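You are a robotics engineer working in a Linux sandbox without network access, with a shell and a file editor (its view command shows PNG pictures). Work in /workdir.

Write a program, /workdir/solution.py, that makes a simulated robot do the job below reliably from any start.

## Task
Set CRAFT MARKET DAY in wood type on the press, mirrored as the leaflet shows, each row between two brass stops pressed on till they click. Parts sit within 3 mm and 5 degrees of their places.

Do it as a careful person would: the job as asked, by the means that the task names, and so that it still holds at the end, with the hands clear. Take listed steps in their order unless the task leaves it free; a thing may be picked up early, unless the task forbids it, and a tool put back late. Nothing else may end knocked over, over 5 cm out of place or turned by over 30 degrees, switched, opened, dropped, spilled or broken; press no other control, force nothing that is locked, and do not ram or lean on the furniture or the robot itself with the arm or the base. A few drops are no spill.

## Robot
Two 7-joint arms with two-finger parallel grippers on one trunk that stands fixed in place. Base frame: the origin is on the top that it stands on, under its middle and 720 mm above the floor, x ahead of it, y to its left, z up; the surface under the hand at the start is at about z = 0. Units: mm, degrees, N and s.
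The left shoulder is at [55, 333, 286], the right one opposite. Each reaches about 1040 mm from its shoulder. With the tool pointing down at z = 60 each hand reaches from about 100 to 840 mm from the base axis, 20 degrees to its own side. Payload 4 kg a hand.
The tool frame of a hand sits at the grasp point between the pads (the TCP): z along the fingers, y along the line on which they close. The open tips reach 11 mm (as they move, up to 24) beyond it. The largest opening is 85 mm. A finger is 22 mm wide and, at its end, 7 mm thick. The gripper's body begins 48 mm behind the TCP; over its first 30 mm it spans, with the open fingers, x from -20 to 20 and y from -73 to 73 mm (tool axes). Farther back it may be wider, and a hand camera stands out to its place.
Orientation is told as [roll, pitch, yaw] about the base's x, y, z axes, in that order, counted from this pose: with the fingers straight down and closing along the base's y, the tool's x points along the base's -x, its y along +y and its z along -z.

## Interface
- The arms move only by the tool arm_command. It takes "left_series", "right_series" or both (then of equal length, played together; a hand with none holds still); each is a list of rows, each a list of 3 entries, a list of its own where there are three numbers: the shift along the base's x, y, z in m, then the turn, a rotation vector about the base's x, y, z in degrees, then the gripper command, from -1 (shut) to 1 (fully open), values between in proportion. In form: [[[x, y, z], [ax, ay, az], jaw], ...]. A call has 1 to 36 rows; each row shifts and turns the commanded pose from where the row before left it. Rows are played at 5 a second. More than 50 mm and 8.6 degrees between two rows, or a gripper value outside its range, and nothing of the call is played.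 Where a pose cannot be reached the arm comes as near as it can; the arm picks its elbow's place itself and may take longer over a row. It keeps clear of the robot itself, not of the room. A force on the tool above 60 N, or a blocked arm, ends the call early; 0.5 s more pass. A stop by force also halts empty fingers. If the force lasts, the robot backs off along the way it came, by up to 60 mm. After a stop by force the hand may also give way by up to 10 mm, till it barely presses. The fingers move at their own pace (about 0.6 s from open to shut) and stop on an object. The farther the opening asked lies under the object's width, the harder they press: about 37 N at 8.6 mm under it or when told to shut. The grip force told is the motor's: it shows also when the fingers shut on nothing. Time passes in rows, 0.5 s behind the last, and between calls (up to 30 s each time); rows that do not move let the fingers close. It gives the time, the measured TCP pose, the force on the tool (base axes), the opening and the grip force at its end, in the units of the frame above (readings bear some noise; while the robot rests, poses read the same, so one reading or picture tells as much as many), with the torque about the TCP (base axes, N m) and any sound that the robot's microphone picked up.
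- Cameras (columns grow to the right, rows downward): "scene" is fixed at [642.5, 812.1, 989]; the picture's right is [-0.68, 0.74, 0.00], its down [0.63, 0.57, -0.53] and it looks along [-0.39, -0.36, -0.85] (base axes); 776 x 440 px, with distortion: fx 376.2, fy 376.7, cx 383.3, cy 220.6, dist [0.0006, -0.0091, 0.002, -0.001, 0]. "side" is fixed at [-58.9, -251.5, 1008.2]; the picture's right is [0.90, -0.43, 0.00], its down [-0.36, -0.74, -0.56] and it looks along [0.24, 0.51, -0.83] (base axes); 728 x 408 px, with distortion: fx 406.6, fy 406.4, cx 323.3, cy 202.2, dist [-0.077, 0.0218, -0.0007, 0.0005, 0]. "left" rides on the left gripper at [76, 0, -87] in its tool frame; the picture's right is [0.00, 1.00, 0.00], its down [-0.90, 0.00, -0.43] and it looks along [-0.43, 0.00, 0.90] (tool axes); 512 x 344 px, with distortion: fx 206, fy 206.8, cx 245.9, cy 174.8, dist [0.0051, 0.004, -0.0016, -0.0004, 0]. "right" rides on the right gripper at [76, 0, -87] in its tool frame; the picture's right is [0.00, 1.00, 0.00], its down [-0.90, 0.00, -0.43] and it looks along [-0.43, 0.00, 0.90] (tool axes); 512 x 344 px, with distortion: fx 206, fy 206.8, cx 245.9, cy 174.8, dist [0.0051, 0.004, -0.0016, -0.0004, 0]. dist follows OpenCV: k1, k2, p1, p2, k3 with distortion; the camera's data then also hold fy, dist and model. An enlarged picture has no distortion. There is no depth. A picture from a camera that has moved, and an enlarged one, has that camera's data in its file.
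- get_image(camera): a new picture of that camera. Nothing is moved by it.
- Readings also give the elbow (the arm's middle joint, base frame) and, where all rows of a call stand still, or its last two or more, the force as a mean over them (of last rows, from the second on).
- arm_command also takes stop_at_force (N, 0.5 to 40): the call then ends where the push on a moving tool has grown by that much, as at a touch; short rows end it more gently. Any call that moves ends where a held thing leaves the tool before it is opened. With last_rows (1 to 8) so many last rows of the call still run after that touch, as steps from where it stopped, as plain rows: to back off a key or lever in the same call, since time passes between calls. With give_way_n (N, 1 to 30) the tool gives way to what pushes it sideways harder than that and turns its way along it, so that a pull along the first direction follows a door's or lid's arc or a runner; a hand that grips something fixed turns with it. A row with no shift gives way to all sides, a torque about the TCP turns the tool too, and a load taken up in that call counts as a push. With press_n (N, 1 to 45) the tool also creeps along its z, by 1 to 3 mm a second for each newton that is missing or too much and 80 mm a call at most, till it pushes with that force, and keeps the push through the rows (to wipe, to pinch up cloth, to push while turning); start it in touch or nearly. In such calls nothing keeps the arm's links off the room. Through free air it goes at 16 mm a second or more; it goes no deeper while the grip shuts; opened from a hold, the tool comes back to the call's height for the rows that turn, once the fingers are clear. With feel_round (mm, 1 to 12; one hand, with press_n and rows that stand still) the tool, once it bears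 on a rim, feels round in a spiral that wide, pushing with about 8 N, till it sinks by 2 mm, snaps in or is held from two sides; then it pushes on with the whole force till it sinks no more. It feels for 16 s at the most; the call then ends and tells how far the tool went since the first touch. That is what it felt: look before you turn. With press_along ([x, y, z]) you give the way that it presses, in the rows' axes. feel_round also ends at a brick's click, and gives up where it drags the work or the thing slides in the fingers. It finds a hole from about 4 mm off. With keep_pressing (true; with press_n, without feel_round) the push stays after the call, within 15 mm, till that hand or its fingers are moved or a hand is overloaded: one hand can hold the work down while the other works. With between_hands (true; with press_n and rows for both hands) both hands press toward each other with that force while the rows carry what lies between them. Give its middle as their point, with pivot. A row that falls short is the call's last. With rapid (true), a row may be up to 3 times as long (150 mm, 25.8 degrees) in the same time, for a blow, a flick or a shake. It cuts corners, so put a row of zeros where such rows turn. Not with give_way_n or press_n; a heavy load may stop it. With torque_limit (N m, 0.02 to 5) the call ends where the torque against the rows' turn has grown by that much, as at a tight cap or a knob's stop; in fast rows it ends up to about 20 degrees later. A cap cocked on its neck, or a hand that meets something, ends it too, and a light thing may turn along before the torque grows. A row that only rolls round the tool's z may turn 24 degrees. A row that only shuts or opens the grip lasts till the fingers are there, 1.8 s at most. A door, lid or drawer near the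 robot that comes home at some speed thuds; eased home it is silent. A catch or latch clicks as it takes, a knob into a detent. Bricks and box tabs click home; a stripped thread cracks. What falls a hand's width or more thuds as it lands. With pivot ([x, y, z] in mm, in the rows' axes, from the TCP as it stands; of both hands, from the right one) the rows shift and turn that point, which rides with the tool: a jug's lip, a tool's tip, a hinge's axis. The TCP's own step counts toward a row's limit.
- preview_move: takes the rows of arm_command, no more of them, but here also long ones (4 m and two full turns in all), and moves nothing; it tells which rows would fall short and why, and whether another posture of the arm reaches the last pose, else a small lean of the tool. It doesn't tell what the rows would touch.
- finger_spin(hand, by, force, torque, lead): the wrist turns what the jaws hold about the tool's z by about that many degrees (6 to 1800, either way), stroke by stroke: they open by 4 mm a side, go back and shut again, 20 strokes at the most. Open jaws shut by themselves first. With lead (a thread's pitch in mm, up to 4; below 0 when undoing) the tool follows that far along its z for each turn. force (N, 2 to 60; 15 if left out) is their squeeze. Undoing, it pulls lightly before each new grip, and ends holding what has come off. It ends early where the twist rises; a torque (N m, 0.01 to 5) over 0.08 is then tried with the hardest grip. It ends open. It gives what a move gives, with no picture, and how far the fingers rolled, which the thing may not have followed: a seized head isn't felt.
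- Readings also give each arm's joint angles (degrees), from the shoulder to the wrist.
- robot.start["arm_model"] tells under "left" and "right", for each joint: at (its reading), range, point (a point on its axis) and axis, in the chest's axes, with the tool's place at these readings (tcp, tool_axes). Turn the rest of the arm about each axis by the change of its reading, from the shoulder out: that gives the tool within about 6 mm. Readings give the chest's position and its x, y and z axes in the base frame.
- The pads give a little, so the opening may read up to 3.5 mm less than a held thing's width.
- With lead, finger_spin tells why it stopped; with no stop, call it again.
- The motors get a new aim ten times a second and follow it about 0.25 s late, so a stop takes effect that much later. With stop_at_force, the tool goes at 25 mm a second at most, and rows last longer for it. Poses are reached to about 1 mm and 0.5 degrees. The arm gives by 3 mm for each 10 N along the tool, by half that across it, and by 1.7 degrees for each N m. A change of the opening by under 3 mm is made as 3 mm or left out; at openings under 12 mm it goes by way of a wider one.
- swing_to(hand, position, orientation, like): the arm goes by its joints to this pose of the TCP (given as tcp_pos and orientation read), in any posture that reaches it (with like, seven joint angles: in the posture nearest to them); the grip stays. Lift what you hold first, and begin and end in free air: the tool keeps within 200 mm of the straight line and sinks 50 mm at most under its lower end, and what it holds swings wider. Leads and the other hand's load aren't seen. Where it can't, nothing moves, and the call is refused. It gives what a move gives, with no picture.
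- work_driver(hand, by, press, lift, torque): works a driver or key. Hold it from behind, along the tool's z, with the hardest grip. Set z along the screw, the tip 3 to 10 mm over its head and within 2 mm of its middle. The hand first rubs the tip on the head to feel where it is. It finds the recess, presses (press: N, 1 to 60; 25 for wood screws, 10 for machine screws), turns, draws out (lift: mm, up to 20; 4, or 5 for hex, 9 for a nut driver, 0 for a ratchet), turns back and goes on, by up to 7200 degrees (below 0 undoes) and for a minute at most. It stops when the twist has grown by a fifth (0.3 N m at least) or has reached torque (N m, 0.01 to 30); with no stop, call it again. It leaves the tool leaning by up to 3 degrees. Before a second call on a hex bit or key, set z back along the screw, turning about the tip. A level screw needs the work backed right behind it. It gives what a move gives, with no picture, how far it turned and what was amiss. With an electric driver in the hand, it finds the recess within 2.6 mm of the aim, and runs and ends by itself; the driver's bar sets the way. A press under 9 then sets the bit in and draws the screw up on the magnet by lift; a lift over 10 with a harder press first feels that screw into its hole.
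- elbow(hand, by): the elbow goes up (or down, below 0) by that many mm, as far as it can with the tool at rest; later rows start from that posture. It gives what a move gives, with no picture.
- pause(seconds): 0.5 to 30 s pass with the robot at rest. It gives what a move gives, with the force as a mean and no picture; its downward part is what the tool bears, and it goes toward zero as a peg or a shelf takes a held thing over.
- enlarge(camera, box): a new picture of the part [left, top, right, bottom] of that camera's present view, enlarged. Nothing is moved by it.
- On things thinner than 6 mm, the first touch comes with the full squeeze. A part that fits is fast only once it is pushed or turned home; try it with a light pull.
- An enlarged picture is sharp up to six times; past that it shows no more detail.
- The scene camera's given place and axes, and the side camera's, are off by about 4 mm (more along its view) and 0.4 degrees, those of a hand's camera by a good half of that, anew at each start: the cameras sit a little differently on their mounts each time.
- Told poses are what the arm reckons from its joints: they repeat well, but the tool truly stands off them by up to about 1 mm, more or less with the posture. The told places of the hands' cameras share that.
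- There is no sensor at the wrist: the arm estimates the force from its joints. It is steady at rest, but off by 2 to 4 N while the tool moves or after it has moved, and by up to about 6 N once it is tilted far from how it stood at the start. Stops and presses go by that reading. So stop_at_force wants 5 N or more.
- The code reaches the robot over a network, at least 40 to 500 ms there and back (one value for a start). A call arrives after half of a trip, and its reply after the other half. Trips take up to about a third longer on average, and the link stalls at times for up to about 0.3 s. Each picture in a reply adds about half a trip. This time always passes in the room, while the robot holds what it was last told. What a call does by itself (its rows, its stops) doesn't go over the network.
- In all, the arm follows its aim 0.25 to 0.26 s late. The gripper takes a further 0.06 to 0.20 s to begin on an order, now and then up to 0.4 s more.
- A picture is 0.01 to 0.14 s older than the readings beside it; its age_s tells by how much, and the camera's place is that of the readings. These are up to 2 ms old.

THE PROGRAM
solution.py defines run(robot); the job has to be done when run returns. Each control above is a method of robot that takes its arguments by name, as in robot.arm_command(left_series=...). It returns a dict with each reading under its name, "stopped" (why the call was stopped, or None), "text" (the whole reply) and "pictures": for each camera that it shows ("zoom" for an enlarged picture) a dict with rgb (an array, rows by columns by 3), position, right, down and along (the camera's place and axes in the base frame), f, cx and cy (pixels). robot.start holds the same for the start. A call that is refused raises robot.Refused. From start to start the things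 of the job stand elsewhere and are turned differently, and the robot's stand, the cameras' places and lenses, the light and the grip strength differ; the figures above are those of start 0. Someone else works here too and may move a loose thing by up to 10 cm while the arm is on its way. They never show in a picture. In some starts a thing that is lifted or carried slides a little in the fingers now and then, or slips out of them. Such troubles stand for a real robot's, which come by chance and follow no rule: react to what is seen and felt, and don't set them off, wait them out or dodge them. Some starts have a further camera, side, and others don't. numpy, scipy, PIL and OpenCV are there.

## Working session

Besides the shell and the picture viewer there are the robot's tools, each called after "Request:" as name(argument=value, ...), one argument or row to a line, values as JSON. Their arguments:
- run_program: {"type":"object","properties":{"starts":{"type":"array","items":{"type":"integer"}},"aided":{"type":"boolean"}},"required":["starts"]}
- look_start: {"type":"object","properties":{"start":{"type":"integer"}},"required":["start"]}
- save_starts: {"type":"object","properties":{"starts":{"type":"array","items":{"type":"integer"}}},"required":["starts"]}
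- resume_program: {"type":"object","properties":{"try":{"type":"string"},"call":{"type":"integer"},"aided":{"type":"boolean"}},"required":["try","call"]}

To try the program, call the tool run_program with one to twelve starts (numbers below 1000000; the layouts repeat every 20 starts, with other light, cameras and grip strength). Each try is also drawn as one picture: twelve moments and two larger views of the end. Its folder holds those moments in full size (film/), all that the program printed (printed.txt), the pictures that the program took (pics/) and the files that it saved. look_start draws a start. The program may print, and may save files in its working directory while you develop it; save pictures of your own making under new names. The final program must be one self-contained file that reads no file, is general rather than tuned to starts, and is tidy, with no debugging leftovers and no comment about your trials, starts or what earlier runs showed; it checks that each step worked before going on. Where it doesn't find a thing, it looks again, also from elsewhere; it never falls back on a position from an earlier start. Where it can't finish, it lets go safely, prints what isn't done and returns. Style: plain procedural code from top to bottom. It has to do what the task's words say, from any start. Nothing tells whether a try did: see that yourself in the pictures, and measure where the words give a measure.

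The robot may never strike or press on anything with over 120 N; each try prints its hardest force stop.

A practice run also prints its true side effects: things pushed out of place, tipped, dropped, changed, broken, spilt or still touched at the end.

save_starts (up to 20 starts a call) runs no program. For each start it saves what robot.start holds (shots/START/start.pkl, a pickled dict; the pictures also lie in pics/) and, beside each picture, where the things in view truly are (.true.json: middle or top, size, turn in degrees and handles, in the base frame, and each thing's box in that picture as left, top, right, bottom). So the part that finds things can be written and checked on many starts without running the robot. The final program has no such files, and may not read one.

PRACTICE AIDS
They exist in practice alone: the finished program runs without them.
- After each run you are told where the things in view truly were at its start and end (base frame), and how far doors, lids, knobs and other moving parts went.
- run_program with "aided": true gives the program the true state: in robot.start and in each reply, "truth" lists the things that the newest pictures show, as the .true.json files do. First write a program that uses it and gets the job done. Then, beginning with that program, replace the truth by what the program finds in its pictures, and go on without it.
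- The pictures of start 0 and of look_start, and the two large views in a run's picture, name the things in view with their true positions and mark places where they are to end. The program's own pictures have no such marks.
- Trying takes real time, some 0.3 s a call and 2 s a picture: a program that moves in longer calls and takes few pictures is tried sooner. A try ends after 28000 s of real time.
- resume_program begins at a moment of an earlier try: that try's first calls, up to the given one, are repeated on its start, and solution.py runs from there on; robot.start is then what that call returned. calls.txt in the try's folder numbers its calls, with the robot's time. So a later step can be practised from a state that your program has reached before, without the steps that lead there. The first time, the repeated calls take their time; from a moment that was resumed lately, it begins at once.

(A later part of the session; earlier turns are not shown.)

```bash
cd /workdir && cat src/s3_find.py src/s3b_any.py
```

```text
# ---------------------------------------------------------------- finding things

def plan_view(pic, pose, xs, ys):
    """The picture laid onto the plane of a pose, and where that plane is in sight."""
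    x, y = np.meshgrid(xs, ys)
    pixels = project(pic, apply(pose, np.stack([x, y, 0 * x], axis=-1)))
    return sample(pic.rgb, pixels), sample(pic.free, pixels, cv2.BORDER_CONSTANT) > 0


def greenness(rgb):
    """Near 1 on the bench's green top, near -1 on everything else."""
    return np.tanh(((rgb[..., 1] - np.maximum(rgb[..., 0], rgb[..., 2])) / (rgb[..., 1] + 10) - 0.06) * 25)


def tones(rgb):
    """Brightness and two colour differences, less their local mean."""
    red, green, blue = cv2.split(np.log(np.float32(rgb) + 12))
    return cv2.merge([0.12 * (red + green + blue), green - (red + blue) / 2, 0.7 * (blue - red)])


def press_sketch():
    sketch = np.full((440, 440, 3), (75, 105, 75), np.uint8)
    steel = (205, 200, 195)
    patches = [(-172, 172, -118, 200, (45, 60, 90)), (-150, 150, -113, 112, (90, 88, 88)),
               (-165, -151, -115, 140, steel), (151, 165, -115, 140, steel),
               (-40, 40, -111, -104, (190, 60, 60)), (-150, 150, 160, 200, (50, 48, 50))]
    for x0, x1, y0, y1, colour in patches + [(-148, 148, int(y) - 4, int(y) + 4, steel) for _, y in ROWS]:
        sketch[220 + y0:220 + y1, 220 + x0:220 + x1] = colour
    return sketch


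def find_press(pics):
    """The press's rough pose, and by what factor it matches better than the next best guess."""
    xs, ys = np.arange(-300, 1050, 2.5), np.arange(-950, 950, 2.5)
    size, plan = (len(xs) // 2, len(ys) // 2), 0
    for pic in pics:
        rgb, seen = plan_view(pic, shift(z=BAR_TOP), xs, ys)
        tone = cv2.resize(tones(rgb), size, interpolation=cv2.INTER_AREA)
        seen = cv2.resize(np.float32(seen), size)
        mean = cv2.GaussianBlur(tone * seen[..., None], (0, 0), 8) / (cv2.GaussianBlur(seen, (0, 0), 8)[..., None] + 1e-3)
        plan = plan + np.clip(tone - mean, -0.3, 0.3) * seen[..., None]
    sketch, matches = press_sketch(), []
    for yaw in range(0, 360, 3):
        turned = cv2.warpAffine(sketch, cv2.getRotationMatrix2D((220, 220), -yaw, 1), (440, 440), borderValue=(75, 105, 75))
        tone = cv2.resize(tones(turned), (88, 88), interpolation=cv2.INTER_AREA)
        tone -= cv2.GaussianBlur(tone, (0, 0), 8)
        _, score, _, (i, j) = cv2.minMaxLoc(cv2.matchTemplate(plan, tone, cv2.TM_CCORR))
        matches.append((score / (tone * tone).sum(), yaw, xs[2 * i] + 219, ys[2 * j] + 219))
    score, yaw, x, y = max(matches)
    rival = max(match[0] for match in matches if abs(wrap(match[1] - yaw)) > 20)
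    return shift(x, y) @ turn(z=yaw), score / max(rival, 1e-6)


def find_leaflet(pics, press):
    """The pose of the middle of the leaflet's foot, and how well the pictures agree with it."""
    greens = [np.float32(greenness(pic.rgb)) * pic.free for pic in pics]
    best = np.array([0.0, 210.0, 0.0])
    for spans, steps, edge in (((720, 132, 24), (16, 12, 4), 14), ((24, 15, 4), (4, 3, 1), 7)):
        foot = np.linspace(-210 + edge, 210 - edge, 11)
        board = np.vstack([corners(foot, (0,), (edge,)), corners(foot[[0, -1]], (0,), (50, 100)),
                           corners(foot[::5], (0,), (150, 280))])
        points = np.vstack([apply(turn(x=-LEAFLET_LEAN), board), corners(foot, (-edge,), (0,)),
                            corners((-210 - edge, 210 + edge), (-edge, 0, edge), (0,))])
        wanted = np.r_[-np.ones(len(board)), np.ones(len(points) - len(board))]
        tries = best + corners(*(np.arange(-span, span + 1, step) for span, step in zip(spans, steps)))
        cos, sin = np.cos(np.radians(tries[:, 2:])), np.sin(np.radians(tries[:, 2:]))
        x, y, z = points.T
        spots = apply(press, np.stack([tries[:, :1] + cos * x - sin * y, tries[:, 1:2] + sin * x + cos * y, z + 0 * cos], axis=-1))
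        votes = np.array([sample(green, project(pic, spots), cv2.BORDER_CONSTANT) for pic, green in zip(pics, greens)])
        # One sight of the bench behind a point outweighs sights of things that stand before it.
        green = np.where(votes > 0, 3 * votes, votes).sum(0) / (np.where(votes > 0, 3, 1) * abs(votes)).sum(0).clip(0.5)
        scores = green @ wanted / len(wanted)
        best = tries[scores.argmax()]
    return press @ shift(*best[:2]) @ turn(z=best[2]), scores.max()


PATCH = np.arange(-37, 38, 2.0)


@functools.lru_cache(maxsize=None)
def letter_patterns():
    """For each letter at each yaw: its label, its wood as a pattern, the pattern's extent, and its block."""
    def filled(outlines, yaw):
        canvas = np.zeros((8 * len(PATCH),) * 2, np.uint8)
        turned = [np.array(outline) @ turn(z=yaw)[:2, :2].T for outline in outlines]
        cv2.fillPoly(canvas, [np.int32(np.round(4 * (outline + 38) - 0.5)) for outline in turned], 255)
        return cv2.resize(canvas, (len(PATCH),) * 2, interpolation=cv2.INTER_AREA).ravel() / np.float32(255)

    labels, patterns, extents, blocks = list(itertools.product(GLYPHS, range(0, 360, 6))), [], [], []
    for kind, yaw in labels:
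        block, extent = (filled([np.array([(1, 1), (-1, 1), (-1, -1), (1, -1)]) * (WIDTH[kind] / 2 + rim, LENGTH / 2 + rim)], yaw)
                         for rim in (0, 2))
        wood = block - filled(GLYPHS[kind], yaw)
        pattern = extent * (wood - wood @ extent / extent.sum())
        patterns.append(pattern / math.sqrt(pattern @ wood))
        extents.append(extent)
        blocks.append(block / block.sum())
    return labels, np.array(patterns).T, np.array(extents).T, np.array(blocks).T


def match_letter(pic, spot, reach=18):
    """The letter that lies face up near a spot (a level pose on what bears it), or None."""
    labels, patterns, extents, blocks = letter_patterns()
    grid = np.arange(PATCH[0] - reach, PATCH[-1] + reach + 1, 2.0)
    fine = np.repeat(grid, 2) + np.tile((-0.5, 0.5), len(grid))
    rgb, seen = plan_view(pic, spot @ shift(z=TYPE_HEIGHT - 1), fine, fine)
    rgb = cv2.resize(rgb * seen[..., None], (len(grid),) * 2, interpolation=cv2.INTER_AREA)
    # In strong light the wood turns white, so a very bright pixel counts as warm too.
    warmth = np.clip((rgb[..., 0] - np.minimum(rgb[..., 1], 230)) / 8, 0, 1)
    yellow, warm = (np.lib.stride_tricks.sliding_window_view(image, (len(PATCH),) * 2).reshape(-1, len(PATCH) ** 2)
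                    for image in (-rgb @ CONTRASTS[NOT_YELLOW], warmth))
    variation = yellow ** 2 @ extents - (yellow @ extents) ** 2 / extents.sum(0)
    scores = (yellow @ patterns) / np.sqrt(np.maximum(variation, 0) + 2000) + warm @ blocks - 1
    found = []
    for column in np.argsort(-scores.max(0))[:12]:
        (kind, yaw), index = labels[column], scores[:, column].argmax()
        if scores[index, column] > 0.3 and all(kind != other.kind or abs(wrap(yaw - other.yaw)) > 30 for other in found):
            row, col = divmod(index, reach + 1)
            pose = spot @ shift(2 * col - reach, 2 * row - reach) @ turn(z=yaw)
            pose, share = fit([pic], pose, part_edges(kind), (3, 3, 1, 0.3, 0.3, 4), [(0, 3, 1), (1, 3, 1), (5, 4, 2)])
            found.append(Record(kind=kind, yaw=yaw, pose=pose, share=share, score=scores[index, column] + share))
    best = max(found, key=lambda part: part.score, default=None)
    return best if best and best.share > 0.7 and best.score > 1.2 else None


def match_stop(pic, spot, reach=8):
    """The stop that stands near a spot, or None."""
    pose, share = fit([pic], spot, part_edges(STOP), (4, 4, 1, 0.3, 0.3, 0.01), [(0, reach, 1), (1, reach, 1)])
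    rim = project(pic, apply(pose, silhouette(pic, pose, body_of(STOP), BRASS)[:, :3]))[None]
    beyond = rim + 0.45 * (rim - rim.mean(1))
    bench = np.mean((greenness(sample(pic.rgb, beyond)) > 0) | (sample(pic.free, beyond) == 0))
    centre, top = (sample(pic.rgb, project(pic, apply(pose, ring(radius, STOP_HEIGHT)))[None])[0].mean(1) for radius in (1.2, 6))
    hole_up = centre.mean() < 0.75 * np.percentile(top, 15)
    fits = share > 0.58 and share + 0.4 * bench > 0.92 and not hole_up
    return Record(kind=STOP, pose=pose, share=share) if fits else None


def share_in_sight(pic, part):
    outline = silhouette(pic, part.pose, body_of(part.kind), WARM)
    points = np.linspace(outline[:, :3], outline[:, 3:6], 4, endpoint=False)
    return sample(pic.free, project(pic, apply(part.pose, points)), cv2.BORDER_CONSTANT).mean()


def lumps(pic, bench, known):
    """Spots where something lies on the bench beside the known blocks, each with its half width, the widest first."""
    xs, ys = np.arange(-700, 701, 2.0), np.arange(-350, 461, 2.0)
    rgb, seen = plan_view(cover(pic, known, 1), bench @ shift(z=15), xs, ys)
    something = cv2.morphologyEx(np.uint8(seen & (greenness(rgb) < 0)), cv2.MORPH_CLOSE, np.ones((2, 2)))
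    depth = 2 * cv2.GaussianBlur(cv2.distanceTransform(something, cv2.DIST_L2, 5), (0, 0), 1.5)
    rows, cols = np.nonzero((depth == cv2.dilate(depth, np.ones((13, 13)))) & (depth > 4) & (depth < 36))
    cells = sorted(zip(rows, cols), key=lambda cell: -depth[cell])
    return [(bench @ shift(xs[col], ys[row]), depth[row, col]) for row, col in cells]


def find_parts(pic, bench, known):
    """The parts that lie face up on the bench beside the known blocks."""
    parts, tried = [], []
    # Parts that touch make one lump; the second round finds what is left of it.
    for _ in range(2):
        for spot, size in lumps(pic, bench, known + [apply(part.pose, hull_of(part.kind)) for part in parts]):
            round_it = sample(pic.rgb, project(pic, apply(spot, ring(55, 10)))[None])
            if np.mean(greenness(round_it) > 0) < 0.2 or any(apart(spot, other) < 4 for other in tried):
                continue
            if any(distance(part_solid(part), spot[:3, 3]) < 6 for part in parts):
                continue
            tried.append(spot)
            part = match_stop(pic, spot) if size < 13 else None
            part = part or (match_letter(pic, spot) if size > 8 else None)
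            if part and share_in_sight(pic, part) > 0.8 and all(apart(part.pose, other.pose) > 18 for other in parts):
                parts.append(part)
    return parts


# ---------------------------------------------------------------- finding a part that lies anyhow

@functools.lru_cache(maxsize=None)
def skin_of(kind):
    """Points all over a part, their normals times their area, and their tone: 1 if light, -1 if dark."""
    if kind == STOP:
        wall = np.vstack([ring(10, z, 18) for z in (1.75, 5.25, 8.75, 12.25)])
        disc = np.vstack([ring(radius, 0, count) for radius, count in ((1.7, 4), (5, 12), (8.3, 20))])
        points = np.vstack([wall, disc, disc + (0, 0, STOP_HEIGHT)])
        normals = np.vstack([1.22 * wall * (1, 1, 0), 0 * disc + (0, 0, -8.7), 0 * disc + (0, 0, 8.7)])
        return points, normals, np.where(norm(points, axis=1) < 3, -1.0, 1.0)
    size = np.array([WIDTH[kind], LENGTH, TYPE_HEIGHT - 1])
    counts = np.round(size / 3.7).astype(int)
    points, normals = [], []
    for axis, side in itertools.product(range(3), (-1, 1)):
        grid = [(np.arange(n) + 0.5) / n - 0.5 if k != axis else (side / 2,) for k, n in enumerate(counts)]
        points.append(apply(middle_of(kind), corners(*grid) * size))
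        normals.append(np.tile(side * np.eye(3)[axis] * size.prod() / size[axis] / len(points[-1]), (len(points[-1]), 1)))
    points, normals = np.vstack(points), np.vstack(normals)
    inked = [normal[2] > 0 and sum(cv2.pointPolygonTest(np.float32(outline), (x, y), False) > 0 for outline in GLYPHS[kind]) == 1
             for (x, y, _), normal in zip(points, normals)]
    return points, normals, np.where(inked, -1.0, 1.0)


def colour_votes(pic, known):
    """For each pixel: whether it shows some part beside the known blocks, and whether that is light or dark."""
    red, green, blue = cv2.split(cv2.GaussianBlur(pic.rgb, (0, 0), 1.2))
    light = (red + green + blue) / 3 + 15
    redness, yellowness = (red - green) / light, ((red + green) / 2 - blue) / light
    warm = np.tanh(20 * np.minimum(redness + yellowness / 4 - 0.13, 0.65 - redness)) * pic.free
    tone = np.tanh(12 * (yellowness - redness - 0.1)) * np.maximum(warm, 0)
    overexposed = (np.minimum(red, green) > np.maximum(blue + 14, 232)) & (pic.free > 0)
    warm[overexposed] = tone[overexposed] = 1
    return cv2.merge([np.where(cover(pic, known, 1).free, warm, np.minimum(warm, 0)), tone])


def likeness(views, kind, poses):
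    """For each pose: the area over which the pictures (each with its votes) look like the part, less where they don't."""
    points, normals, tones_wanted = skin_of(kind)
    total = 0
    for pic, votes in views:
        local = inv(pic.pose) @ poses
        axes = local[:, :3, :3].transpose(0, 2, 1)
        places = points @ axes + local[:, None, :3, 3]
        depth = np.maximum(places[..., 2], 1)
        area = np.maximum(-(places * (normals @ axes)).sum(-1), 0) / depth ** 3 * np.median(local[:, 2, 3]) ** 2
        found = sample(votes, places[..., :2] / depth[..., None] * pic.focal + pic.centre, cv2.BORDER_CONSTANT)
        total = total + (area * (found[..., 0] + 0.6 * tones_wanted * found[..., 1])).sum(1)
    return total / len(views)


def likeliest(views, kind, poses, spread):
    """Improves guesses of a part's pose by trial, dropping the poorer ones; gives the best and its likeness."""
    chance, middle = np.random.default_rng(0), middle_of(kind)
    for scale in 0.78 ** np.arange(9):
        count = max(700 // len(poses), 10)
        changes = chance.normal(size=(len(poses), count, 6)) * spread * scale
        changes[:, 0] = 0
        moves = np.tile(np.eye(4), (len(poses), count, 1, 1))
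        moves[..., :3, :3] = Rotation.from_rotvec(changes[..., 3:].reshape(-1, 3), degrees=True).as_matrix().reshape(-1, count, 3, 3)
        moves[..., :3, 3] = changes[..., :3]
        tries = (poses @ middle)[:, None] @ moves @ inv(middle)
        scores = likeness(views, kind, tries.reshape(-1, 4, 4)).reshape(-1, count)
        order = np.argsort(-scores.max(1))[:max(len(poses) * 3 // 5, 2)]
        poses = tries[order, scores.argmax(1)[order]]
    return poses[0], scores.max()


def odd_spots(pic, known):
    """Places where something the size and colour of a part lies beside the known blocks, the likeliest first."""
    xs, ys = np.arange(-450, 1000, 2.0), np.arange(-1000, 1000, 2.0)
    x, y = np.meshgrid(xs, ys)
    places = np.stack([x, y, 0 * x + 22], axis=-1)
    warm, tone = cv2.split(sample(colour_votes(pic, known), project(pic, places), cv2.BORDER_CONSTANT))
    light, dark = (np.float32((warm > 0.3) & (side * tone > 0)) for side in (1, -1))
    score = cv2.GaussianBlur(light, (0, 0), 3.5) - cv2.GaussianBlur(2.5 * dark + light, (0, 0), 20)
    peaks = (score == cv2.dilate(score, np.ones((35, 35)))) & (score > 0.25) & (norm(places - pic.pose[:3, 3], axis=-1) < 450)
    return list(places[peaks][np.argsort(-score[peaks])])


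def match_anyhow(pics, known, kinds, spot):
    """The part of one of these kinds that lies near a spot on any of its sides, or None."""
    views = [(pic, colour_votes(pic, known)) for pic in pics]
    places = corners(spot[0] + np.arange(-40, 41, 3), spot[1] + np.arange(-40, 41, 3), np.arange(8, 60, 3))
    found = []
    for kind in set(kinds):
        score = 0
        for pic, votes in views:
            size = (6 if kind == STOP else 13) * pic.focal[0] / norm(spot - pic.pose[:3, 3])
            score = score + sample(cv2.GaussianBlur(votes[..., 0], (0, 0), size), project(pic, places)[None])[0]
        sides = [turn(), turn(y=90), turn(y=180)] + ([] if kind == STOP else [turn(y=-90), turn(x=90), turn(x=-90)])
        for side in sides:
            guesses = [shift(*places[score.argmax()]) @ turn(z=yaw) @ side @ inv(middle_of(kind)) for yaw in range(0, 360, 15)]
            pose, score_there = likeliest(views, kind, np.array(guesses), (3, 3, 3, 7, 7, 7))
            found.append((score_there, kind, pose))
    parts = []
    for score, kind, pose in sorted(found, key=lambda guess: -guess[0])[:4]:
        for _ in range(2):
            pose, share = fit(pics, pose, part_edges(kind), (3, 3, 3, 5, 5, 5))
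        parts.append(Record(kind=kind, pose=pose, share=share, range=np.inf, score=share + score / max(guess[0] for guess in found)))
    best = max(parts, key=lambda part: part.score, default=None)
    return best if best and best.share > 0.55 else None
```

```bash
cd /workdir && cat src/s4_plan.py src/s5_move.py
```

```text
# ---------------------------------------------------------------- keeping clear

ROOMY = 10.0


def solid(pose, xs, ys, zs, radius=0.0):
    """A box whose upright edges are padded by a radius."""
    spans = np.array([xs, ys, zs], float)
    return Record(into=inv(pose @ shift(*spans.mean(1))), half=(spans[:, 1] - spans[:, 0]) / 2, radius=radius)


def rod(a, b, radius, beyond=0.0):
    along = np.subtract(b, a)
    axis = np.cross((0, 0, 1), along)
    angle = math.degrees(math.atan2(norm(axis), along[2]))
    pose = shift(*a) @ turn(*(axis * angle / (norm(axis) + 1e-9)))
    return solid(pose, (0, 0), (0, 0), (-beyond, norm(along) + beyond), radius)


def part_solid(part):
    if part.kind == STOP:
        return solid(part.pose, (0, 0), (0, 0), (0, STOP_HEIGHT), 10)
    half = WIDTH[part.kind] / 2
    return solid(part.pose, (-half, half), (-LENGTH / 2, LENGTH / 2), (0, TYPE_HEIGHT))


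def walls(job):
    return [solid(job.press, (-2000, 2000), (480, 900), (0, 2000)),
            solid(job.press, (-2000, -950), (-2000, 500), (0, 2000))]


def fixtures(job):
    """The bench, the press, the leaflet, the wall with its shelf, and the robot's fixed parts."""
    press, base = job.press, np.eye(4)
    things = [solid(base, (-3000, 3000), (-3000, 3000), (-500, 0)),
              solid(press, (-172, 172), (-118, 215), (0, BED)),
              rod(*apply(press, [(-150, 172, 66), (150, 172, 66)]), 24),
              solid(press, (-167, 167), (163, 181), (0, 144)),
              solid(press, (-800, 800), (305, 500), (772, 1100)),
              solid(press, (380, 1000), (300, 500), (0, 75)),
              solid(base, (0, 0), (0, 0), (0, 48), 58),
              solid(base, (0, 0), (0, 0), (0, 100), 36),
              solid(base, (-85, 50), (-10, 10), (82, 122), 32),
              rod((0, 0, 110), (-200, 0, 900), 32)] + walls(job)
    for side in (-1, 1):
        things.append(solid(press @ shift(160 * side), (-11, 11), (-118, 215), (0, 31)))
        things.append(solid(press @ shift(159 * side), (-11, 11), (140, 205), (0, 99)))
        things.append(solid(press @ shift(540 * side), (-15, 15), (420, 500), (650, 780)))
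        things += [solid(press @ shift(181 * side, y), (-12, 12), (-13, 13), (0, 14)) for y in (-98, 170)]
    things += [solid(press, (-148, 148), (y - 4, y + 4), (0, BAR_TOP)) for _, y in ROWS]
    things += [solid(press, (x, x), (y, y), (0, PIN_TOP), 3) for x, y in PINS]
    for x, y, _ in job.shoulder.values():
        things += [solid(base, (x, x), (y, y), (0, 345), 56), solid(base, (x - 66, x), (y - 32, y + 32), (0, 150))]
    if job.leaflet is None:
        return things + [solid(press, (-800, -100), (100, 500), (0, 275))]
    return things + [solid(job.leaflet @ turn(x=-LEAFLET_LEAN), (-225, 225), (-8, 20), (-10, 310)),
                     solid(job.leaflet, (-225, 225), (65, 200), (0, 150))]


def arm_solids(job, hand, tool):
    arm = posture(job, hand, tool[None])
    joints = [job.shoulder[hand], arm.elbow[0], arm.wrist[0], tool[:3, 3]]
    return [rod(a, b, radius, 45) for a, b, radius in zip(joints, joints[1:], (70, 70, 95))]


def obstacles(job, hand, without=None, parked=False):
    """All that this hand has to keep clear of; the other arm is where it stands now, or parked."""
    other = other_hand(hand)
    tool = job.home[other] if parked else tool_now(job, other)
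    parts = [part for part in job.loose + job.placed if part is not without]
    return fixtures(job) + arm_solids(job, other, tool) + [part_solid(part) for part in parts]


def distance(thing, points):
    x, y, z = np.moveaxis(abs(apply(thing.into, points)) - thing.half, -1, 0)
    flat = np.hypot(np.maximum(x, 0), np.maximum(y, 0)) + np.minimum(np.maximum(x, y), 0) - thing.radius
    return np.hypot(np.maximum(flat, 0), np.maximum(z, 0)) + np.minimum(np.maximum(flat, z), 0)


def posture(job, hand, tools):
    """How the arm stands for each tool pose with its elbow up, and how far that is from its limits."""
    shoulder = job.shoulder[hand]
    wrist = tools[:, :3, 3] - HAND_LENGTH * tools[:, :3, 2]
    x, y, z = (wrist - shoulder).T
    span, bearing = np.sqrt(x * x + y * y + z * z), np.arctan2(y, x)
    rise = np.arctan2(z, np.hypot(x, y)) + np.arccos(
        np.clip((UPPER_ARM ** 2 + span ** 2 - FOREARM ** 2) / (2 * UPPER_ARM * span), -1, 1))
    elbow = shoulder + UPPER_ARM * np.c_[np.cos(rise) * np.cos(bearing), np.cos(rise) * np.sin(bearing), np.sin(rise)]
    forearm = (wrist - elbow) / norm(wrist - elbow, axis=1, keepdims=True)
    across = np.c_[np.sin(bearing), -np.cos(bearing), 0 * bearing]
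    m = np.stack([np.cross(across, forearm), across, forearm], axis=1) @ tools[:, :3, :3]
    twist = np.degrees(np.arctan2(m[:, 1, 0] - m[:, 0, 1], m[:, 0, 0] + m[:, 1, 1]))
    bend = np.degrees(np.arccos(np.clip(m[:, 2, 2], -1, 1)))
    roll = np.degrees(np.arctan2(-m[:, 1, 2], -m[:, 0, 2]))
    # A hand that comes into line with the forearm lets the wrist flip over.
    droop = np.degrees(np.arctan2(-m[:, 0, 2], m[:, 2, 2]))
    stretch = np.min([span - SHORTEST, LONGEST - span, 4 * (114 - bend), 4 * (droop - 11),
                      4 * (86 - np.degrees(rise)), 4 * (168 - abs(np.degrees(bearing)))], axis=0)
    return Record(wrist=wrist, elbow=elbow, bearing=np.degrees(bearing), twist=twist, stretch=stretch,
                  winding=np.minimum(178 - abs(twist), 205 - abs(twist - roll)))


def clearance(job, hand, tools, shape, things):
    """For each tool pose the least gap between the hand or its arm and the things, up to ROOMY."""
    gap = np.full(len(tools), ROOMY)
    for group in shape:
        middle = (group[:, :3].min(0) + group[:, :3].max(0)) / 2
        size = (norm(group[:, :3] - middle, axis=1) + group[:, 3]).max()
        middles = tools[:, :3, :3] @ middle + tools[:, :3, 3]
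        for thing in things:
            near = np.flatnonzero((distance(thing, middles) - size < gap) & (gap > -6))
            if len(near):
                points = group[:, :3] @ tools[near, :3, :3].transpose(0, 2, 1) + tools[near, None, :3, 3]
                gap[near] = np.minimum(gap[near], (distance(thing, points) - group[:, 3]).min(1))
    arm = posture(job, hand, tools)
    links = np.concatenate([np.linspace(arm.wrist, arm.elbow, 6), np.linspace(arm.elbow, job.shoulder[hand], 7)[1:4]])
    for thing in things:
        if thing.half[2] > 60:
            gap = np.minimum(gap, distance(thing, links).min(0) - 52)
    return gap


def strain(job, hand, tools, shape, things, heights=(0,)):
    """How awkward each tool pose is, also when raised by these heights; infinite where it won't do."""
    cost = np.zeros(len(tools))
    for height in heights:
        arm = posture(job, hand, shift(z=height) @ tools)
        here = 2 * np.maximum(1 - arm.stretch / 45, 0) ** 2 + 2 * np.maximum(1 - arm.winding / 45, 0) ** 2
        cost = np.maximum(cost, np.where((arm.stretch > 4) & (arm.winding > 2), here, np.inf))
    gap = np.full(len(tools), ROOMY)
    for height in heights:
        left = np.flatnonzero(np.isfinite(cost) & (gap > 1))
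        gap[left] = np.minimum(gap[left], clearance(job, hand, shift(z=height) @ tools[left], shape, things))
    return np.where(gap > 1, cost + 4 * np.maximum(1 - gap / 5, 0) ** 2, np.inf)


# ---------------------------------------------------------------- ways for a hand

def tools_from(coords):
    """Tool poses from rows of x, y, z, yaw, tilt and roll."""
    coords = np.reshape(coords, (-1, 6))
    tools = np.tile(np.eye(4), (len(coords), 1, 1))
    tools[:, :3, :3] = Rotation.from_euler("ZYX", coords[:, 3:], degrees=True).as_matrix()
    tools[:, :3, 3] = coords[:, :3]
    return tools @ DOWN


def coords_of(tool):
    return np.r_[tool[:3, 3], Rotation.from_matrix((tool @ DOWN)[:3, :3]).as_euler("ZYX", degrees=True)]


def headings(tools):
    return np.degrees(np.arctan2(-tools[..., 0, 1], tools[..., 1, 1]))


def steps_along(waypoints, length, angle):
    coords = [waypoints[:1]]
    for a, b in zip(waypoints, waypoints[1:]):
        turning = math.hypot(abs(b[3] - a[3]) + abs(b[5] - a[5]), b[4] - a[4])
        count = math.ceil(max(norm(b[:3] - a[:3]) / length, turning / angle, 1e-6))
        coords.append(np.linspace(a, b, count + 1)[1:])
    return tools_from(np.vstack(coords))


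def routes(job, hand, start, goal, shape, things, climb, twist_now=None):
    """Yields clear ways from one tool pose to another as waypoints, the shortest first."""
    ends = np.array([start, goal])
    a, b, arm = coords_of(start), coords_of(goal), posture(job, hand, ends)
    twist = arm.twist[0] if twist_now is None else twist_now + wrap(arm.twist[0] - twist_now)
    spin = (twist - arm.twist[1]) + (arm.bearing[1] - arm.bearing[0])
    b[3] = a[3] + spin + wrap(b[3] - a[3] - spin)
    end_gaps = clearance(job, hand, ends, shape, things) - 0.5
    shoulder = job.shoulder[hand][:2]
    radii = norm(arm.wrist[:, :2] - shoulder, axis=1)
    chance = np.random.default_rng(1)
    ways = [np.array([a, b])]
    for count in (1, 1, 1, 2, 2, 2, 3, 4) * 80:
        shares = np.sort(chance.uniform(0, 1, (count, 3)), axis=0)[:, [0, 0, 0, 1, 2, 2]]
        vias = a + shares * (b - a)
        if count > 2:
            shares = np.linspace(0, 1, count + 2)[1:-1]
            vias = a + shares[:, None] * (b - a)
        vias[:, 4:] *= np.clip(chance.uniform(-0.3, 1.7), 0, 1)
        if count > 2:
            # These ways lead the wrist round the arm's own base.
            bearing = np.radians(np.interp(shares, (0, 1), arm.bearing))
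            radius = np.interp(shares, (0, 1), radii) + chance.uniform(-20, 100)
            vias[:, :2] = (shoulder + radius[:, None] * np.c_[np.cos(bearing), np.sin(bearing)]
                           + HAND_LENGTH * tools_from(vias)[:, :2, 2])
        scatter = np.array([150, 150, 0, 35, 15 if climb > 50 else 0, 0]) / max(count - 1, 1)
        vias += chance.uniform(0.1, 1) * chance.normal(size=(count, 6)) * scatter
        vias[:, 2] += climb * chance.uniform(0, 1) ** 2
        ways.append(np.vstack([a, vias, b]))
    ways.sort(key=lambda way: norm(np.diff(way, axis=0) * (1, 1, 1.5, 1.5, 1.5, 1.5), axis=1).sum())
    for way in ways:
        tools = steps_along(way, 14, 4)
        along = posture(job, hand, tools)
        twists = np.unwrap(along.twist, period=360) + (twist - along.twist[0])
        if along.stretch.min() < min(arm.stretch.min() - 1, 12) or abs(twists).max() > max(178, abs(twist) + 2):
            continue
        if along.winding.min() < min(arm.winding.min() - 8, 0) and abs(twist) < 170:
            continue
        count = np.arange(len(tools))
        needed = np.minimum(np.minimum(end_gaps[0] + 1.2 * count, end_gaps[1] + 1.2 * count[::-1]), 8)
        if all((clearance(job, hand, tools[part], shape, things) >= needed[part]).all()
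               for part in (slice(2, None, 5), slice(None))):
            yield way


def home_of(job, hand):
    """A place where the arm waits, high up and away from the press."""
    x, y, _ = job.shoulder[hand]
    bearings = np.arange(-140, 141, 10)
    tools = tools_from([(x + radius * math.cos(math.radians(b)), y + radius * math.sin(math.radians(b)), z, b + 180, 0, 0)
                        for radius, z in ((330, 170), (360, 230), (430, 310)) for b in bearings])
    wide = [group + (0, 0, 0, 25) for group in hand_shape(85)]
    cost = strain(job, hand, tools, wide, fixtures(job))
    outward = np.sign(y) * (tools[:, 1, 3] - y)
    from_press = norm(tools[:, :2, 3] - job.press[:2, 3], axis=1)
    return tools[np.argmin(100 * cost - np.minimum(outward, 160) - np.minimum(from_press, 380) - 0.3 * tools[:, 0, 3])]


def viewpoints(job, hand, target, distance_off, best_slant):
    """Tool poses from which the hand's camera sees the target ahead of the fingers, and their strain."""
    tools = tools_from([(0, 0, 0, yaw, tilt, 0) for yaw in range(0, 360, 15) for tilt in (0, 10, 20, 30, 40, 50)])
    sight = CAMERA @ turn(x=10) @ shift(z=distance_off)
    tools[:, :3, 3] = target - (tools @ sight)[:, :3, 3]
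    slant = np.degrees(np.arccos(np.clip(-(tools @ sight)[:, 2, 2], -1, 1)))
    wide = [group + (0, 0, 0, 15) for group in hand_shape(85)]
    things = obstacles(job, hand, parked=True)
    rays = np.linspace(target + (0, 0, 50), (tools @ CAMERA)[:, :3, 3], 12)
    hidden = np.min([distance(thing, rays).min(0) for thing in fixtures(job)[1:]], axis=0)
    poorness = ((slant - best_slant) / 30) ** 2 + 2 * np.clip(1 - hidden / 30, 0, 2)
    return tools, strain(job, hand, tools, wide, things) + poorness


def other_hand(hand):
    return HANDS[1 - HANDS.index(hand)]


def tool_now(job, hand):
    turned = np.eye(4)
    turned[:3, :3] = Rotation.from_euler("xyz", job.now[hand + "_orientation"], degrees=True).as_matrix()
    return shift(*job.now[hand + "_tcp_pos"]) @ turned @ DOWN


# ---------------------------------------------------------------- moving and looking

def rows_through(job, hand, tools):
    jaw = float(np.clip(job.opening[hand] / 42.5 - 1, -1, 1))
    return [[((b[:3, 3] - a[:3, 3]) / 1000).tolist(), six_of(b @ inv(a))[3:].tolist(), jaw]
            for a, b in zip(tools, tools[1:])]


def can_follow(job, hand, waypoints):
    """Asks the robot whether its arm gets through these waypoints."""
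    reply = job.robot.preview_move(**{hand + "_series": rows_through(job, hand, steps_along(waypoints, 400, 60))})
    return "fall short" not in reply["text"]


def play(job, hand, rows, **options):
    """Plays rows till they end or something stops them; tells whether they ran to their end."""
    for first in range(0, len(rows), 36):
        job.now = job.robot.arm_command(**{hand + "_series": rows[first:first + 36]}, **options)
        job.clicks += "snap" in job.now["text"]
        if job.now["stopped"]:
            return False
    return True


def straight_to(job, hand, goal):
    a, b = coords_of(tool_now(job, hand)), coords_of(goal)
    b[3] = a[3] + wrap(b[3] - a[3])
    return np.array([a, b])


def move(job, hand, goal, step=30.0, **options):
    """A straight move to a tool pose nearby."""
    return play(job, hand, rows_through(job, hand, steps_along(straight_to(job, hand, goal), step, 8)), **options)


def set_opening(job, hand, opening):
    job.opening[hand] = opening
    play(job, hand, rows_through(job, hand, [np.eye(4)] * 2))


def opening_now(job, hand):
    return float(job.now[hand + "_gripper_width"])


def twist_now(job, hand):
    angles = job.now[hand + "_joint angles"]
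    return (angles[4] + angles[6]) * job.twist_sign[hand]


def is_flipped(job, hand):
    """Whether the upper arm or the wrist has turned over, which leaves them too little room to move."""
    angles = job.now[hand + "_joint angles"]
    return max(abs(angles[2]), abs(angles[4])) > 115


def raise_elbow(job, hand, allowed):
    """The elbow wanders off during long moves, while the ways are planned with it upright."""
    upright = posture(job, hand, tool_now(job, hand)[None])
    if norm(upright.elbow[0] - job.now[hand + "_elbow"]) > allowed and upright.winding[0] > 25:
        sunk = upright.elbow[0, 2] - job.now[hand + "_elbow"][2]
        job.now = job.robot.elbow(hand=hand, by=float(np.clip(sunk + 30, 30, 400)))


def follow(job, hand, way):
    """Goes along a way, in short stages where the elbow has little room; False if it does not arrive."""
    tools = steps_along(way, 25 if job.held else 45, 8)
    room = min(distance(thing, posture(job, hand, tools).elbow).min() for thing in walls(job)) - 55
    stage = 4 if room < 150 or is_flipped(job, hand) else 8 if room < 250 else 18
    for first in range(0, len(tools) - 1, stage):
        if not play(job, hand, rows_through(job, hand, tools[first:first + stage + 1])):
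            return False
        if norm(six_of(inv(tools[:first + stage + 1][-1]) @ tool_now(job, hand))) > 8:
            return False
        raise_elbow(job, hand, min(room / 3, 110))
    return True


def travel(job, hand, goal, shape=None, things=None, climb=250.0):
    """Takes the hand to a tool pose by a clear way; False if there is none."""
    shape = shape or hand_shape(round(max(opening_now(job, hand), job.opening[hand])))
    things = things or obstacles(job, hand)
    found = routes(job, hand, tool_now(job, hand), goal, shape, things, climb, twist_now(job, hand))
    for way in itertools.islice(found, 0, 30, 6):
        if can_follow(job, hand, way):
            return follow(job, hand, way)
    return False


def look(job, hand, target=None, zoom=1.0):
    """A picture from a hand's camera, enlarged round the target, with the fingers marked as in the way."""
    lens = job.lens[hand]
    size = np.array(lens.rgb.shape[1::-1], float)
    lens.pose = tool_now(job, hand) @ CAMERA
    middle = size / 2 if target is None else project(lens, target)
    middle = np.clip(middle, size / zoom / 2, size - size / zoom / 2)
    box = np.round(np.r_[middle - size / zoom / 2, middle + size / zoom / 2]).astype(int)
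    shot = job.robot.enlarge(camera=hand, box=box.tolist())["pictures"]["zoom"]
    pic = picture_from(shot, job.mount[hand], job.balance[hand])
    pic.tool = pic.told @ inv(CAMERA)
    # Moves are commanded in the arm's own reckoning, which differs a little from the camera's.
    pic.to_arm = tool_now(job, hand) @ inv(pic.tool)
    return cover(pic, [apply(pic.tool, block) for block in gripper_blocks(opening_now(job, hand))])
```

```bash
cd /workdir && cat src/s6_prep.py src/s7_track.py src/s8_grip.py
```

```text
# ---------------------------------------------------------------- getting to know the scene

def new_job(robot):
    start = robot.start
    job = Record(robot=robot, now=start, press=None, leaflet=None, held=None, clicks=0, upset=False, steps=[],
                 loose=[], placed=[], views=[], hints=[], scans=[], shunned=[],
                 lens={}, mount={}, balance={}, opening={}, shoulder={}, twist_sign={}, base_sign={}, home={})
    chest = np.eye(4)
    chest[:3] = np.c_[np.transpose(start["chest axes"]), start["chest position"]]
    for hand in HANDS:
        model = start["arm_model"][hand]
        job.shoulder[hand] = apply(chest, (*model["point"][0][:2], model["point"][1][2]))
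        job.twist_sign[hand] = np.sign(np.dot(model["axis"][6], model["tool_axes"][2]))
        job.base_sign[hand] = np.sign(model["axis"][0][2])
        job.lens[hand] = picture_from(start["pictures"][hand])
        job.mount[hand], job.balance[hand], job.opening[hand] = np.eye(4), np.ones(3), 85.0
    for name, shot in start["pictures"].items():
        pic = picture_from(shot)
        if name in HANDS:
            pic = cover(pic, [apply(tool_now(job, name), block) for block in gripper_blocks(85)], 4)
        job.views.append(pic)
    return job


def park(job, hand):
    """Takes an empty hand to its waiting place, by the joints if its posture allows no other way."""
    home = job.home[hand]
    arrived = norm(six_of(inv(home) @ tool_now(job, hand))) < 6 or (not is_flipped(job, hand) and travel(job, hand, home))
    if arrived and not is_flipped(job, hand):
        return
    here, tucked = tool_now(job, hand), home.copy()
    tucked[:3, 3] = *(0.65 * home[:2, 3] + 0.35 * job.shoulder[hand][:2]), 200
    like = [float(posture(job, hand, home[None]).bearing[0] * job.base_sign[hand]), 0, 0, 105, 0, 75, 0]
    for start in [shift(z=max(height - here[2, 3], 0)) @ here for height in (300, 380, 230)] + [tucked]:
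        if travel(job, hand, start):
            try:
                job.now = job.robot.swing_to(hand=hand, position=home[:3, 3].tolist(), like=like,
                                             orientation=[0.0, 0.0, float(coords_of(home)[3])])
                return
            except job.robot.Refused:
                continue
    raise Trouble(f"the {hand} hand finds no way to its waiting place")


def reach(job, hand, goal):
    """Takes an empty hand to a tool pose, with the other arm out of the way."""
    park(job, other_hand(hand))
    if not is_flipped(job, hand) and travel(job, hand, goal):
        return True
    park(job, hand)
    return travel(job, hand, goal)


def view(job, hand, target, distance_off, zoom, unlike, slant=0):
    """A picture of a place from above, taken with another yaw than those named; None if out of reach."""
    tools, cost = viewpoints(job, hand, target, distance_off, slant)
    yaws = np.array([coords_of(tool)[3] for tool in tools])
    cost += 0.2 * abs(wrap(yaws - coords_of(tool_now(job, hand))[3])) / 90
    for yaw in unlike:
        cost += 4 * np.maximum(1 - abs(wrap(yaws - yaw)) / 75, 0)
    for index in np.argsort(cost)[:9:3]:
        if np.isfinite(cost[index]) and reach(job, hand, tools[index]):
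            return look(job, hand, target, zoom)
    return None


def solve_mounts(job, sightings):
    """The press's pose and the cameras' true places on the hands, from sightings of the press."""
    def unpack(values):
        mounts = {hand: nudge(values[3 + 6 * k:9 + 6 * k]) for k, hand in enumerate(HANDS)}
        return job.press @ shift(*values[:2]) @ turn(z=values[2]), mounts

    def misfit(values):
        press, mounts = unpack(values)
        errors = [six_of(inv(press) @ told @ mounts[hand] @ seen) / (0.5, 0.5, 0.5, 0.3, 0.3, 0.1)
                  for hand, told, seen in sightings]
        return np.concatenate(errors + [values[3:] / np.tile((1.5, 1.5, 3, 0.3, 0.3, 0.3), 2)])

    job.press, job.mount = unpack(least_squares(misfit, np.zeros(15), loss="soft_l1").x)


def calibrate(job):
    """Each hand looks at the press from three sides."""
    pics, sightings = [], []
    for hand in HANDS:
        yaws = []
        for _ in range(5):
            pic = view(job, hand, apply(job.press, (0, 0, BAR_TOP)), 250, 1.5, yaws)
            if pic is None:
                break
            yaws.append(coords_of(pic.tool)[3])
            pose, share = fit([pic], job.press, press_edges(), (10, 10, 4, 0.3, 0.3, 3),
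                              [(0, 20, 2), (1, 20, 2), (2, 6, 3), (5, 4, 1)])
            if share > 0.5:
                pics.append((hand, pic))
                sightings.append((hand, pic.told, inv(pic.pose) @ pose))
                solve_mounts(job, sightings)
            if sum(h == hand for h, _ in pics) == 3:
                break
    if not pics:
        raise Trouble("the press is not where it seemed to be")
    for k, (hand, pic) in enumerate(pics):
        pic.pose = pic.told @ job.mount[hand]
        pose, _ = fit([pic], job.press, press_edges(), (2, 2, 2, 0.2, 0.2, 0.5))
        sightings[k] = (hand, pic.told, inv(pic.pose) @ pose)
        rgb, seen = plan_view(pic, pose @ shift(z=BED), np.arange(-130, 131, 5), np.array([-50, -36, -22, 22, 36, 50]))
        grey = np.median(rgb[seen], axis=0)
        job.balance[hand] = job.balance[hand] * (grey.mean() / grey) ** (1 / sum(h == hand for h, _ in pics))
    solve_mounts(job, sightings)


# ---------------------------------------------------------------- keeping track of the parts

SURVEY = ((330, 110), (330, -120), (0, -200), (-340, -120), (-340, 70))
OUTSKIRTS = ((0, 0), (-480, 20), (500, 0), (250, -230), (-250, -230))
NEEDED = [STOP] * 6 + [kind for word, _ in ROWS for kind in word]


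def leaflet_block(job):
    return apply(job.leaflet @ turn(x=-LEAFLET_LEAN), corners((-220, 220), (0, 5), (0, 305)))


def off_the_bench(job):
    """Blocks that hide the bench."""
    blocks = [apply(job.press, corners((-172, 172), (-118, 215), (0, 28))), leaflet_block(job),
              apply(job.press, np.vstack([corners((-169, 169), (140, 205), (0, 99)), corners((-167, 167), (172,), (144,))]))]
    return blocks + [apply(part.pose, hull_of(part.kind)) for part in job.placed + job.loose if lowest(part.kind, part.pose) > 12]


def known_blocks(job):
    """Blocks round all that is known to look like wood or brass."""
    pins = [apply(job.press @ shift(x, y), np.vstack([ring(5, BED, 8), ring(5, PIN_TOP + 2, 8)])) for x, y in PINS]
    return pins + [leaflet_block(job)] + [apply(part.pose, hull_of(part.kind)) for part in job.placed + job.loose]


def centre_of(part):
    return (part.pose @ middle_of(part.kind))[:3, 3]


def coincide(a, b):
    return norm(centre_of(a) - centre_of(b)) < 16


def is_stray(part):
    """Whether a loose part lies in any other way than face up on the bench."""
    return lean_of(part.pose) > 7 or lowest(part.kind, part.pose) > 5


def forget(job, part):
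    job.loose = [other for other in job.loose if not coincide(other, part)]


def is_gone(pic, part):
    """Whether the picture shows bare bench where the part should be."""
    pixels = project(pic, apply(part.pose, 0.6 * body_of(part.kind) + (0, 0, 4)))[None]
    seen = sample(pic.free, pixels, cv2.BORDER_CONSTANT) > 0
    return np.mean(seen & (greenness(sample(pic.rgb, pixels)) > 0)) > 0.4


def take_in(job, pic):
    """Brings the list of loose parts up to date with a picture; gives the parts that it shows."""
    parts = find_parts(pic, job.press, off_the_bench(job))
    for part in parts:
        part.range = norm(apply(inv(pic.pose), part.pose[:3, 3])) / part.share ** 2
        if not any(old.kind == part.kind and old.range < part.range and apart(old.pose, part.pose) < 5 for old in job.loose):
            forget(job, part)
            job.loose.append(part)
    for old in list(job.loose):
        if not any(coincide(old, part) for part in parts) and is_gone(pic, old):
            forget(job, old)
            job.hints.insert(0, centre_of(old))
    job.hints = [spot for spot in odd_spots(pic, known_blocks(job)) + job.hints
                 if all(distance(part_solid(part), spot) > 12 for part in job.loose)]
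    return parts


def missing(job):
    kinds = list(NEEDED)
    for part in job.placed + job.loose:
        if part.kind in kinds:
            kinds.remove(part.kind)
    return kinds


def scan(job, target, distance_off, zoom=1.3, slant=0):
    """Looks at a place from a side from which it has not been scanned lately."""
    unlike = [yaw for place, yaw in job.scans if norm(place - target) < 90][-3:]
    costs = {hand: viewpoints(job, hand, target, distance_off, slant)[1].min()
             + norm(target - job.shoulder[hand]) / 400 for hand in HANDS}
    for hand in sorted(HANDS, key=costs.get):
        pic = view(job, hand, target, distance_off, zoom, unlike, slant)
        if pic is not None:
            job.scans.append((target, coords_of(pic.tool)[3]))
            job.views.append(pic)
            take_in(job, pic)
            return pic
    return None


def examine(job, spot):
    """Looks closely from three sides at something that may be a missing part."""
    kinds, pics = missing(job), []
    while kinds and missing(job) == kinds and len(pics) < 3:
        pics.append(scan(job, spot, 190, 2.2, 35 if pics else 0))
    pics = [pic for pic in pics if pic is not None]
    if len(pics) > 1 and missing(job) == kinds:
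        part = match_anyhow(pics, known_blocks(job), kinds, spot)
        if part and not any(coincide(part, other) for other in job.loose + job.placed):
            job.loose.append(part)


def search(job, kinds, tries):
    """Scans the likely places, then the whole bench, till no part of these kinds is missing."""
    everywhere, visited = itertools.cycle(OUTSKIRTS + SURVEY), []
    for attempt in range(tries):
        if not set(kinds) & set(missing(job)):
            break
        hints = [spot for spot in job.hints if all(norm(spot - place) > 45 for place in visited)]
        if not hints or attempt % 4 == 3:
            scan(job, apply(job.press, (*next(everywhere), 20)), 320)
            continue
        target = np.r_[hints[0][:2], 20]
        job.hints = [spot for spot in job.hints if norm(spot - target) > 45]
        scan(job, target, 260)
        for spot in [spot for spot in job.hints if norm(spot - target) < 45][:1]:
            examine(job, spot)
        visited.append(target)


def survey(job):
    for x, y in SURVEY:
        scan(job, apply(job.press, (x, y, 20)), 320)
    job.leaflet, _ = find_leaflet(job.views, job.press)
    search(job, NEEDED, 6)


def doubt(job, part):
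    """Takes a part that is not as it seemed off the list and looks for it anew."""
    forget(job, part)
    job.hints.insert(0, centre_of(part))
    search(job, [part.kind], 8)
    return False


# ---------------------------------------------------------------- choosing a grip

CARRY_HEIGHT, JAW_ROOM = 61.0, 7.5


def span_of(kind, crosswise=False):
    return WIDTH[kind] if crosswise or kind == STOP else LENGTH


@functools.lru_cache(maxsize=None)
def grips_for(kind, crosswise=False):
    """Ways to hold a part: tool poses in its frame, and how poorly each one holds."""
    pad = corners(np.linspace(-11, 11, 12), (0,), tip_of(span_of(kind, crosswise)) - np.linspace(0, 30, 16))
    if kind == STOP:
        top, yaws, asides, floors = STOP_HEIGHT, (0,), (0, -4, 4), (3, 6)
    else:
        room = span_of(kind, not crosswise) / 2 - 7
        top, yaws, floors = SHOULDER, (90, 270) if crosswise else (0, 180), (4, 9)
        asides = [aside for aside in (0, -6, 6, -12, 12) if abs(aside) <= room]
    tools, costs = [], []
    for yaw, tilt, aside, floor in itertools.product(yaws, (-20, -10, 0, 10, 20, 30, 40, 45, 50), asides, floors):
        tool = turn(y=tilt) @ DOWN
        points = apply(tool, pad)
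        up = floor - points[:, 2].min()
        tools.append(turn(z=yaw) @ shift(aside - points[points[:, 2] + up <= top, 0].mean(), 0, up) @ tool)
        costs.append(0.6 * ((tilt - 3) / 30) ** 2 + 0.6 * (aside / 8) ** 2 + 0.9 * (floor > floors[0]))
    return np.array(tools), np.array(costs)


def lookalikes(kind, pose):
    """All the poses that a part in this pose may as well be said to have."""
    return np.array([pose @ turn(z=yaw) for yaw in (range(0, 360, 15) if kind == STOP else (0,))])


def raised(kind, pose):
    """A part's pose at the height at which it is carried."""
    return shift(z=max(CARRY_HEIGHT - lowest(kind, pose), 30)) @ pose


def grip_strain(job, hand, kind, pose, tools, span, without):
    """For each tool pose at a part: the strain of having the open hand there and above."""
    lift = (raised(kind, pose) - pose)[2, 3]
    cost = strain(job, hand, tools, hand_shape(round(span + JAW_ROOM)), obstacles(job, hand, without, parked=True),
                  (0, lift / 2, lift))
    for shunned_hand, tool in job.shunned:
        if shunned_hand == hand:
            unlike = norm(tools[:, :3, 3] - tool[:3, 3], axis=1) / 15 + norm(tools[:, :3, :3] - tool[:3, :3], axis=(1, 2)) * 4
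            cost += 6 * np.exp(-unlike)
    return cost


def holds(job, hand, kind, pose, part=None, crosswise=False):
    """For each grip: the best of the poses that a part lying here may be said to have, and the cost."""
    (grips, poorness), span, poses = grips_for(kind, crosswise), span_of(kind, crosswise), lookalikes(kind, pose)
    costs = grip_strain(job, hand, kind, pose, (poses[:, None] @ grips).reshape(-1, 4, 4), span, part).reshape(len(poses), -1)
    return [Record(hand=hand, kind=kind, part=part, span=span, grip=grip, pose=poses[costs[:, k].argmin()], rest=np.eye(4),
                   strain=costs[:, k].min(), cost=costs[:, k].min() + poorness[k] + crosswise / 2)
            for k, grip in enumerate(grips)]


def turning_holds(job, hand, part, crosswise):
    """Holds about a stray part's middle with which the hand can lay it on its foot, or else on a side."""
    kind, span = part.kind, span_of(part.kind, crosswise)
    depths = (4, 2, 0, -2) if kind == STOP else (7, 4, 1, -2)
    choices = list(itertools.product((0,) if kind == STOP else (0, 180), range(0, 360, 5), range(len(depths))))
    grips = np.array([middle_of(kind) @ turn(z=90 * crosswise + side) @ turn(y=angle) @ DOWN @ shift(z=depths[k] - tip_of(span))
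                      for side, angle, k in choices])
    poses = lookalikes(kind, part.pose)
    tools = poses[:, None] @ grips
    costs = 3 * (1 + tools[..., 2, 2]) + 6 * tools[..., 2, 1] ** 2 + [0.4 * k for _, _, k in choices]
    fair = (tools[..., 2, 2] < -0.55) & (abs(tools[..., 2, 1]) < 0.65)
    costs[fair] += grip_strain(job, hand, kind, part.pose, tools[fair], span, part)
    costs[~fair] = np.inf
    found = []
    for angle in (0, 90, -90):
        rest = shift(z=3) @ resting(kind, turn(x=angle) if crosswise else turn(y=angle))
        ends = rest @ grips
        tips = ends[:, 2, 3] + tip_of(span) * ends[:, 2, 2] - 11 * abs(ends[:, 2, 0])
        clear = (ends[:, 2, 2] < -0.55) & (tips > 2)
        total = np.where(clear, costs.min(0) + 3 * (1 + ends[:, 2, 2]) + 6 * (angle != 0), np.inf)
        found += [Record(hand=hand, kind=kind, part=part, span=span, grip=grips[k], pose=poses[costs[:, k].argmin()], rest=rest,
                         cost=total[k]) for k in np.argsort(total)[:6:2]]
    return found


def plan_of(hold, end, cost, final):
    return Record(hand=hold.hand, kind=hold.kind, part=hold.part, span=hold.span, grip=hold.grip, rest=hold.rest,
                  start=hold.pose, end=end, cost=cost, final=final, in_hand=inv(hold.grip))


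def cheapest(options, count):
    return sorted((option for option in options if np.isfinite(option.cost)), key=lambda option: option.cost)[:count]


def free_spots(job):
    """Level poses where the bench has been seen bare and nothing lies."""
    spots = apply(job.press, corners(np.arange(-520, 521, 40), np.arange(-280, 201, 40), (0,)))
    discs = spots[:, None] + np.vstack([ring(45, 0, 16), ring(22, 0, 8)])
    bare = np.any([((greenness(sample(pic.rgb, project(pic, discs))) > 0)
                    & (sample(pic.free, project(pic, discs), cv2.BORDER_CONSTANT) > 0)).all(1) for pic in job.views], axis=0)
    things = fixtures(job)[1:] + [part_solid(part) for part in job.loose]
    room = np.min([distance(thing, spots + (0, 0, 12)) for thing in things], axis=0)
    if not np.any(bare & (room > 52)):
        raise Trouble("there is no room on the bench")
    return [shift(*spot) @ turn(z=yaw_of(job.press)) for spot in spots[bare & (room > 52)]]


def strain_on_bench(job, hold, spots):
    """The part's poses at each spot and each of twelve yaws, and the strain of the hold there."""
    poses = np.array([spot @ turn(z=yaw) @ hold.rest for spot in spots for yaw in range(0, 360, 30)])
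    return poses, grip_strain(job, hold.hand, hold.kind, poses[0], poses @ hold.grip, hold.span, hold.part)


def relay_plans(job, picks, puts=()):
    """Plans that lay a part down on the bench, where it can then be gripped with one of the holds in puts."""
    spots = free_spots(job)
    onward = np.min([strain_on_bench(job, put, spots)[1] + put.cost for put in puts], axis=0) if puts else 0
    if puts and puts[0].kind == STOP:
        onward = np.repeat(onward.reshape(-1, 12).min(1), 12)
    plans = []
    for pick in picks:
        poses, costs = strain_on_bench(job, pick, spots)
        heading = headings(pick.pose @ pick.grip)
        costs += onward + pick.cost + 1.5
        costs += [apart(pose, pick.pose) / 500 + apart(pose, job.press) / 800 + abs(wrap(yaw - heading)) / 400
                  for pose, yaw in zip(poses, headings(poses @ pick.grip))]
        plans.append(plan_of(pick, poses[costs.argmin()], costs.min(), False))
    return plans


def rescue_plan(job, part):
    """The best way to bring a stray part onto the bench or to turn it toward face up; None if there is none."""
    picks = [hold for hand in HANDS for crosswise in {False, part.kind != STOP}
             for hold in turning_holds(job, hand, part, crosswise)]
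    plans = cheapest(relay_plans(job, cheapest(picks, 10)), 1)
    return plans[0] if plans else None


def choose_plan(job, kind, goal):
    """The best way to bring a loose part of this kind to its goal, or nearer to it; None if there is none."""
    parts = [part for part in job.loose if part.kind == kind]
    plans, picks, puts = [], [], []
    for hand in HANDS:
        ends = holds(job, hand, kind, goal)
        puts += cheapest(ends, 3)
        for part in parts:
            starts = holds(job, hand, kind, part.pose, part)
            picks += cheapest(starts, 2)
            plans += [plan_of(start, end.pose, start.cost + end.strain + apart(part.pose, goal) / 2000, True)
                      for start, end in zip(starts, ends)]
    plans = cheapest(plans, 1)
    if puts and (not plans or plans[0].cost > cheapest(puts, 1)[0].cost + 2.5):
        if kind != STOP:
            for hand, part in itertools.product(HANDS, parts):
                picks += cheapest(holds(job, hand, kind, part.pose, part, crosswise=True), 2)
        plans = cheapest(plans + relay_plans(job, cheapest(picks, 8), puts), 1)
    return plans[0] if plans else None
```

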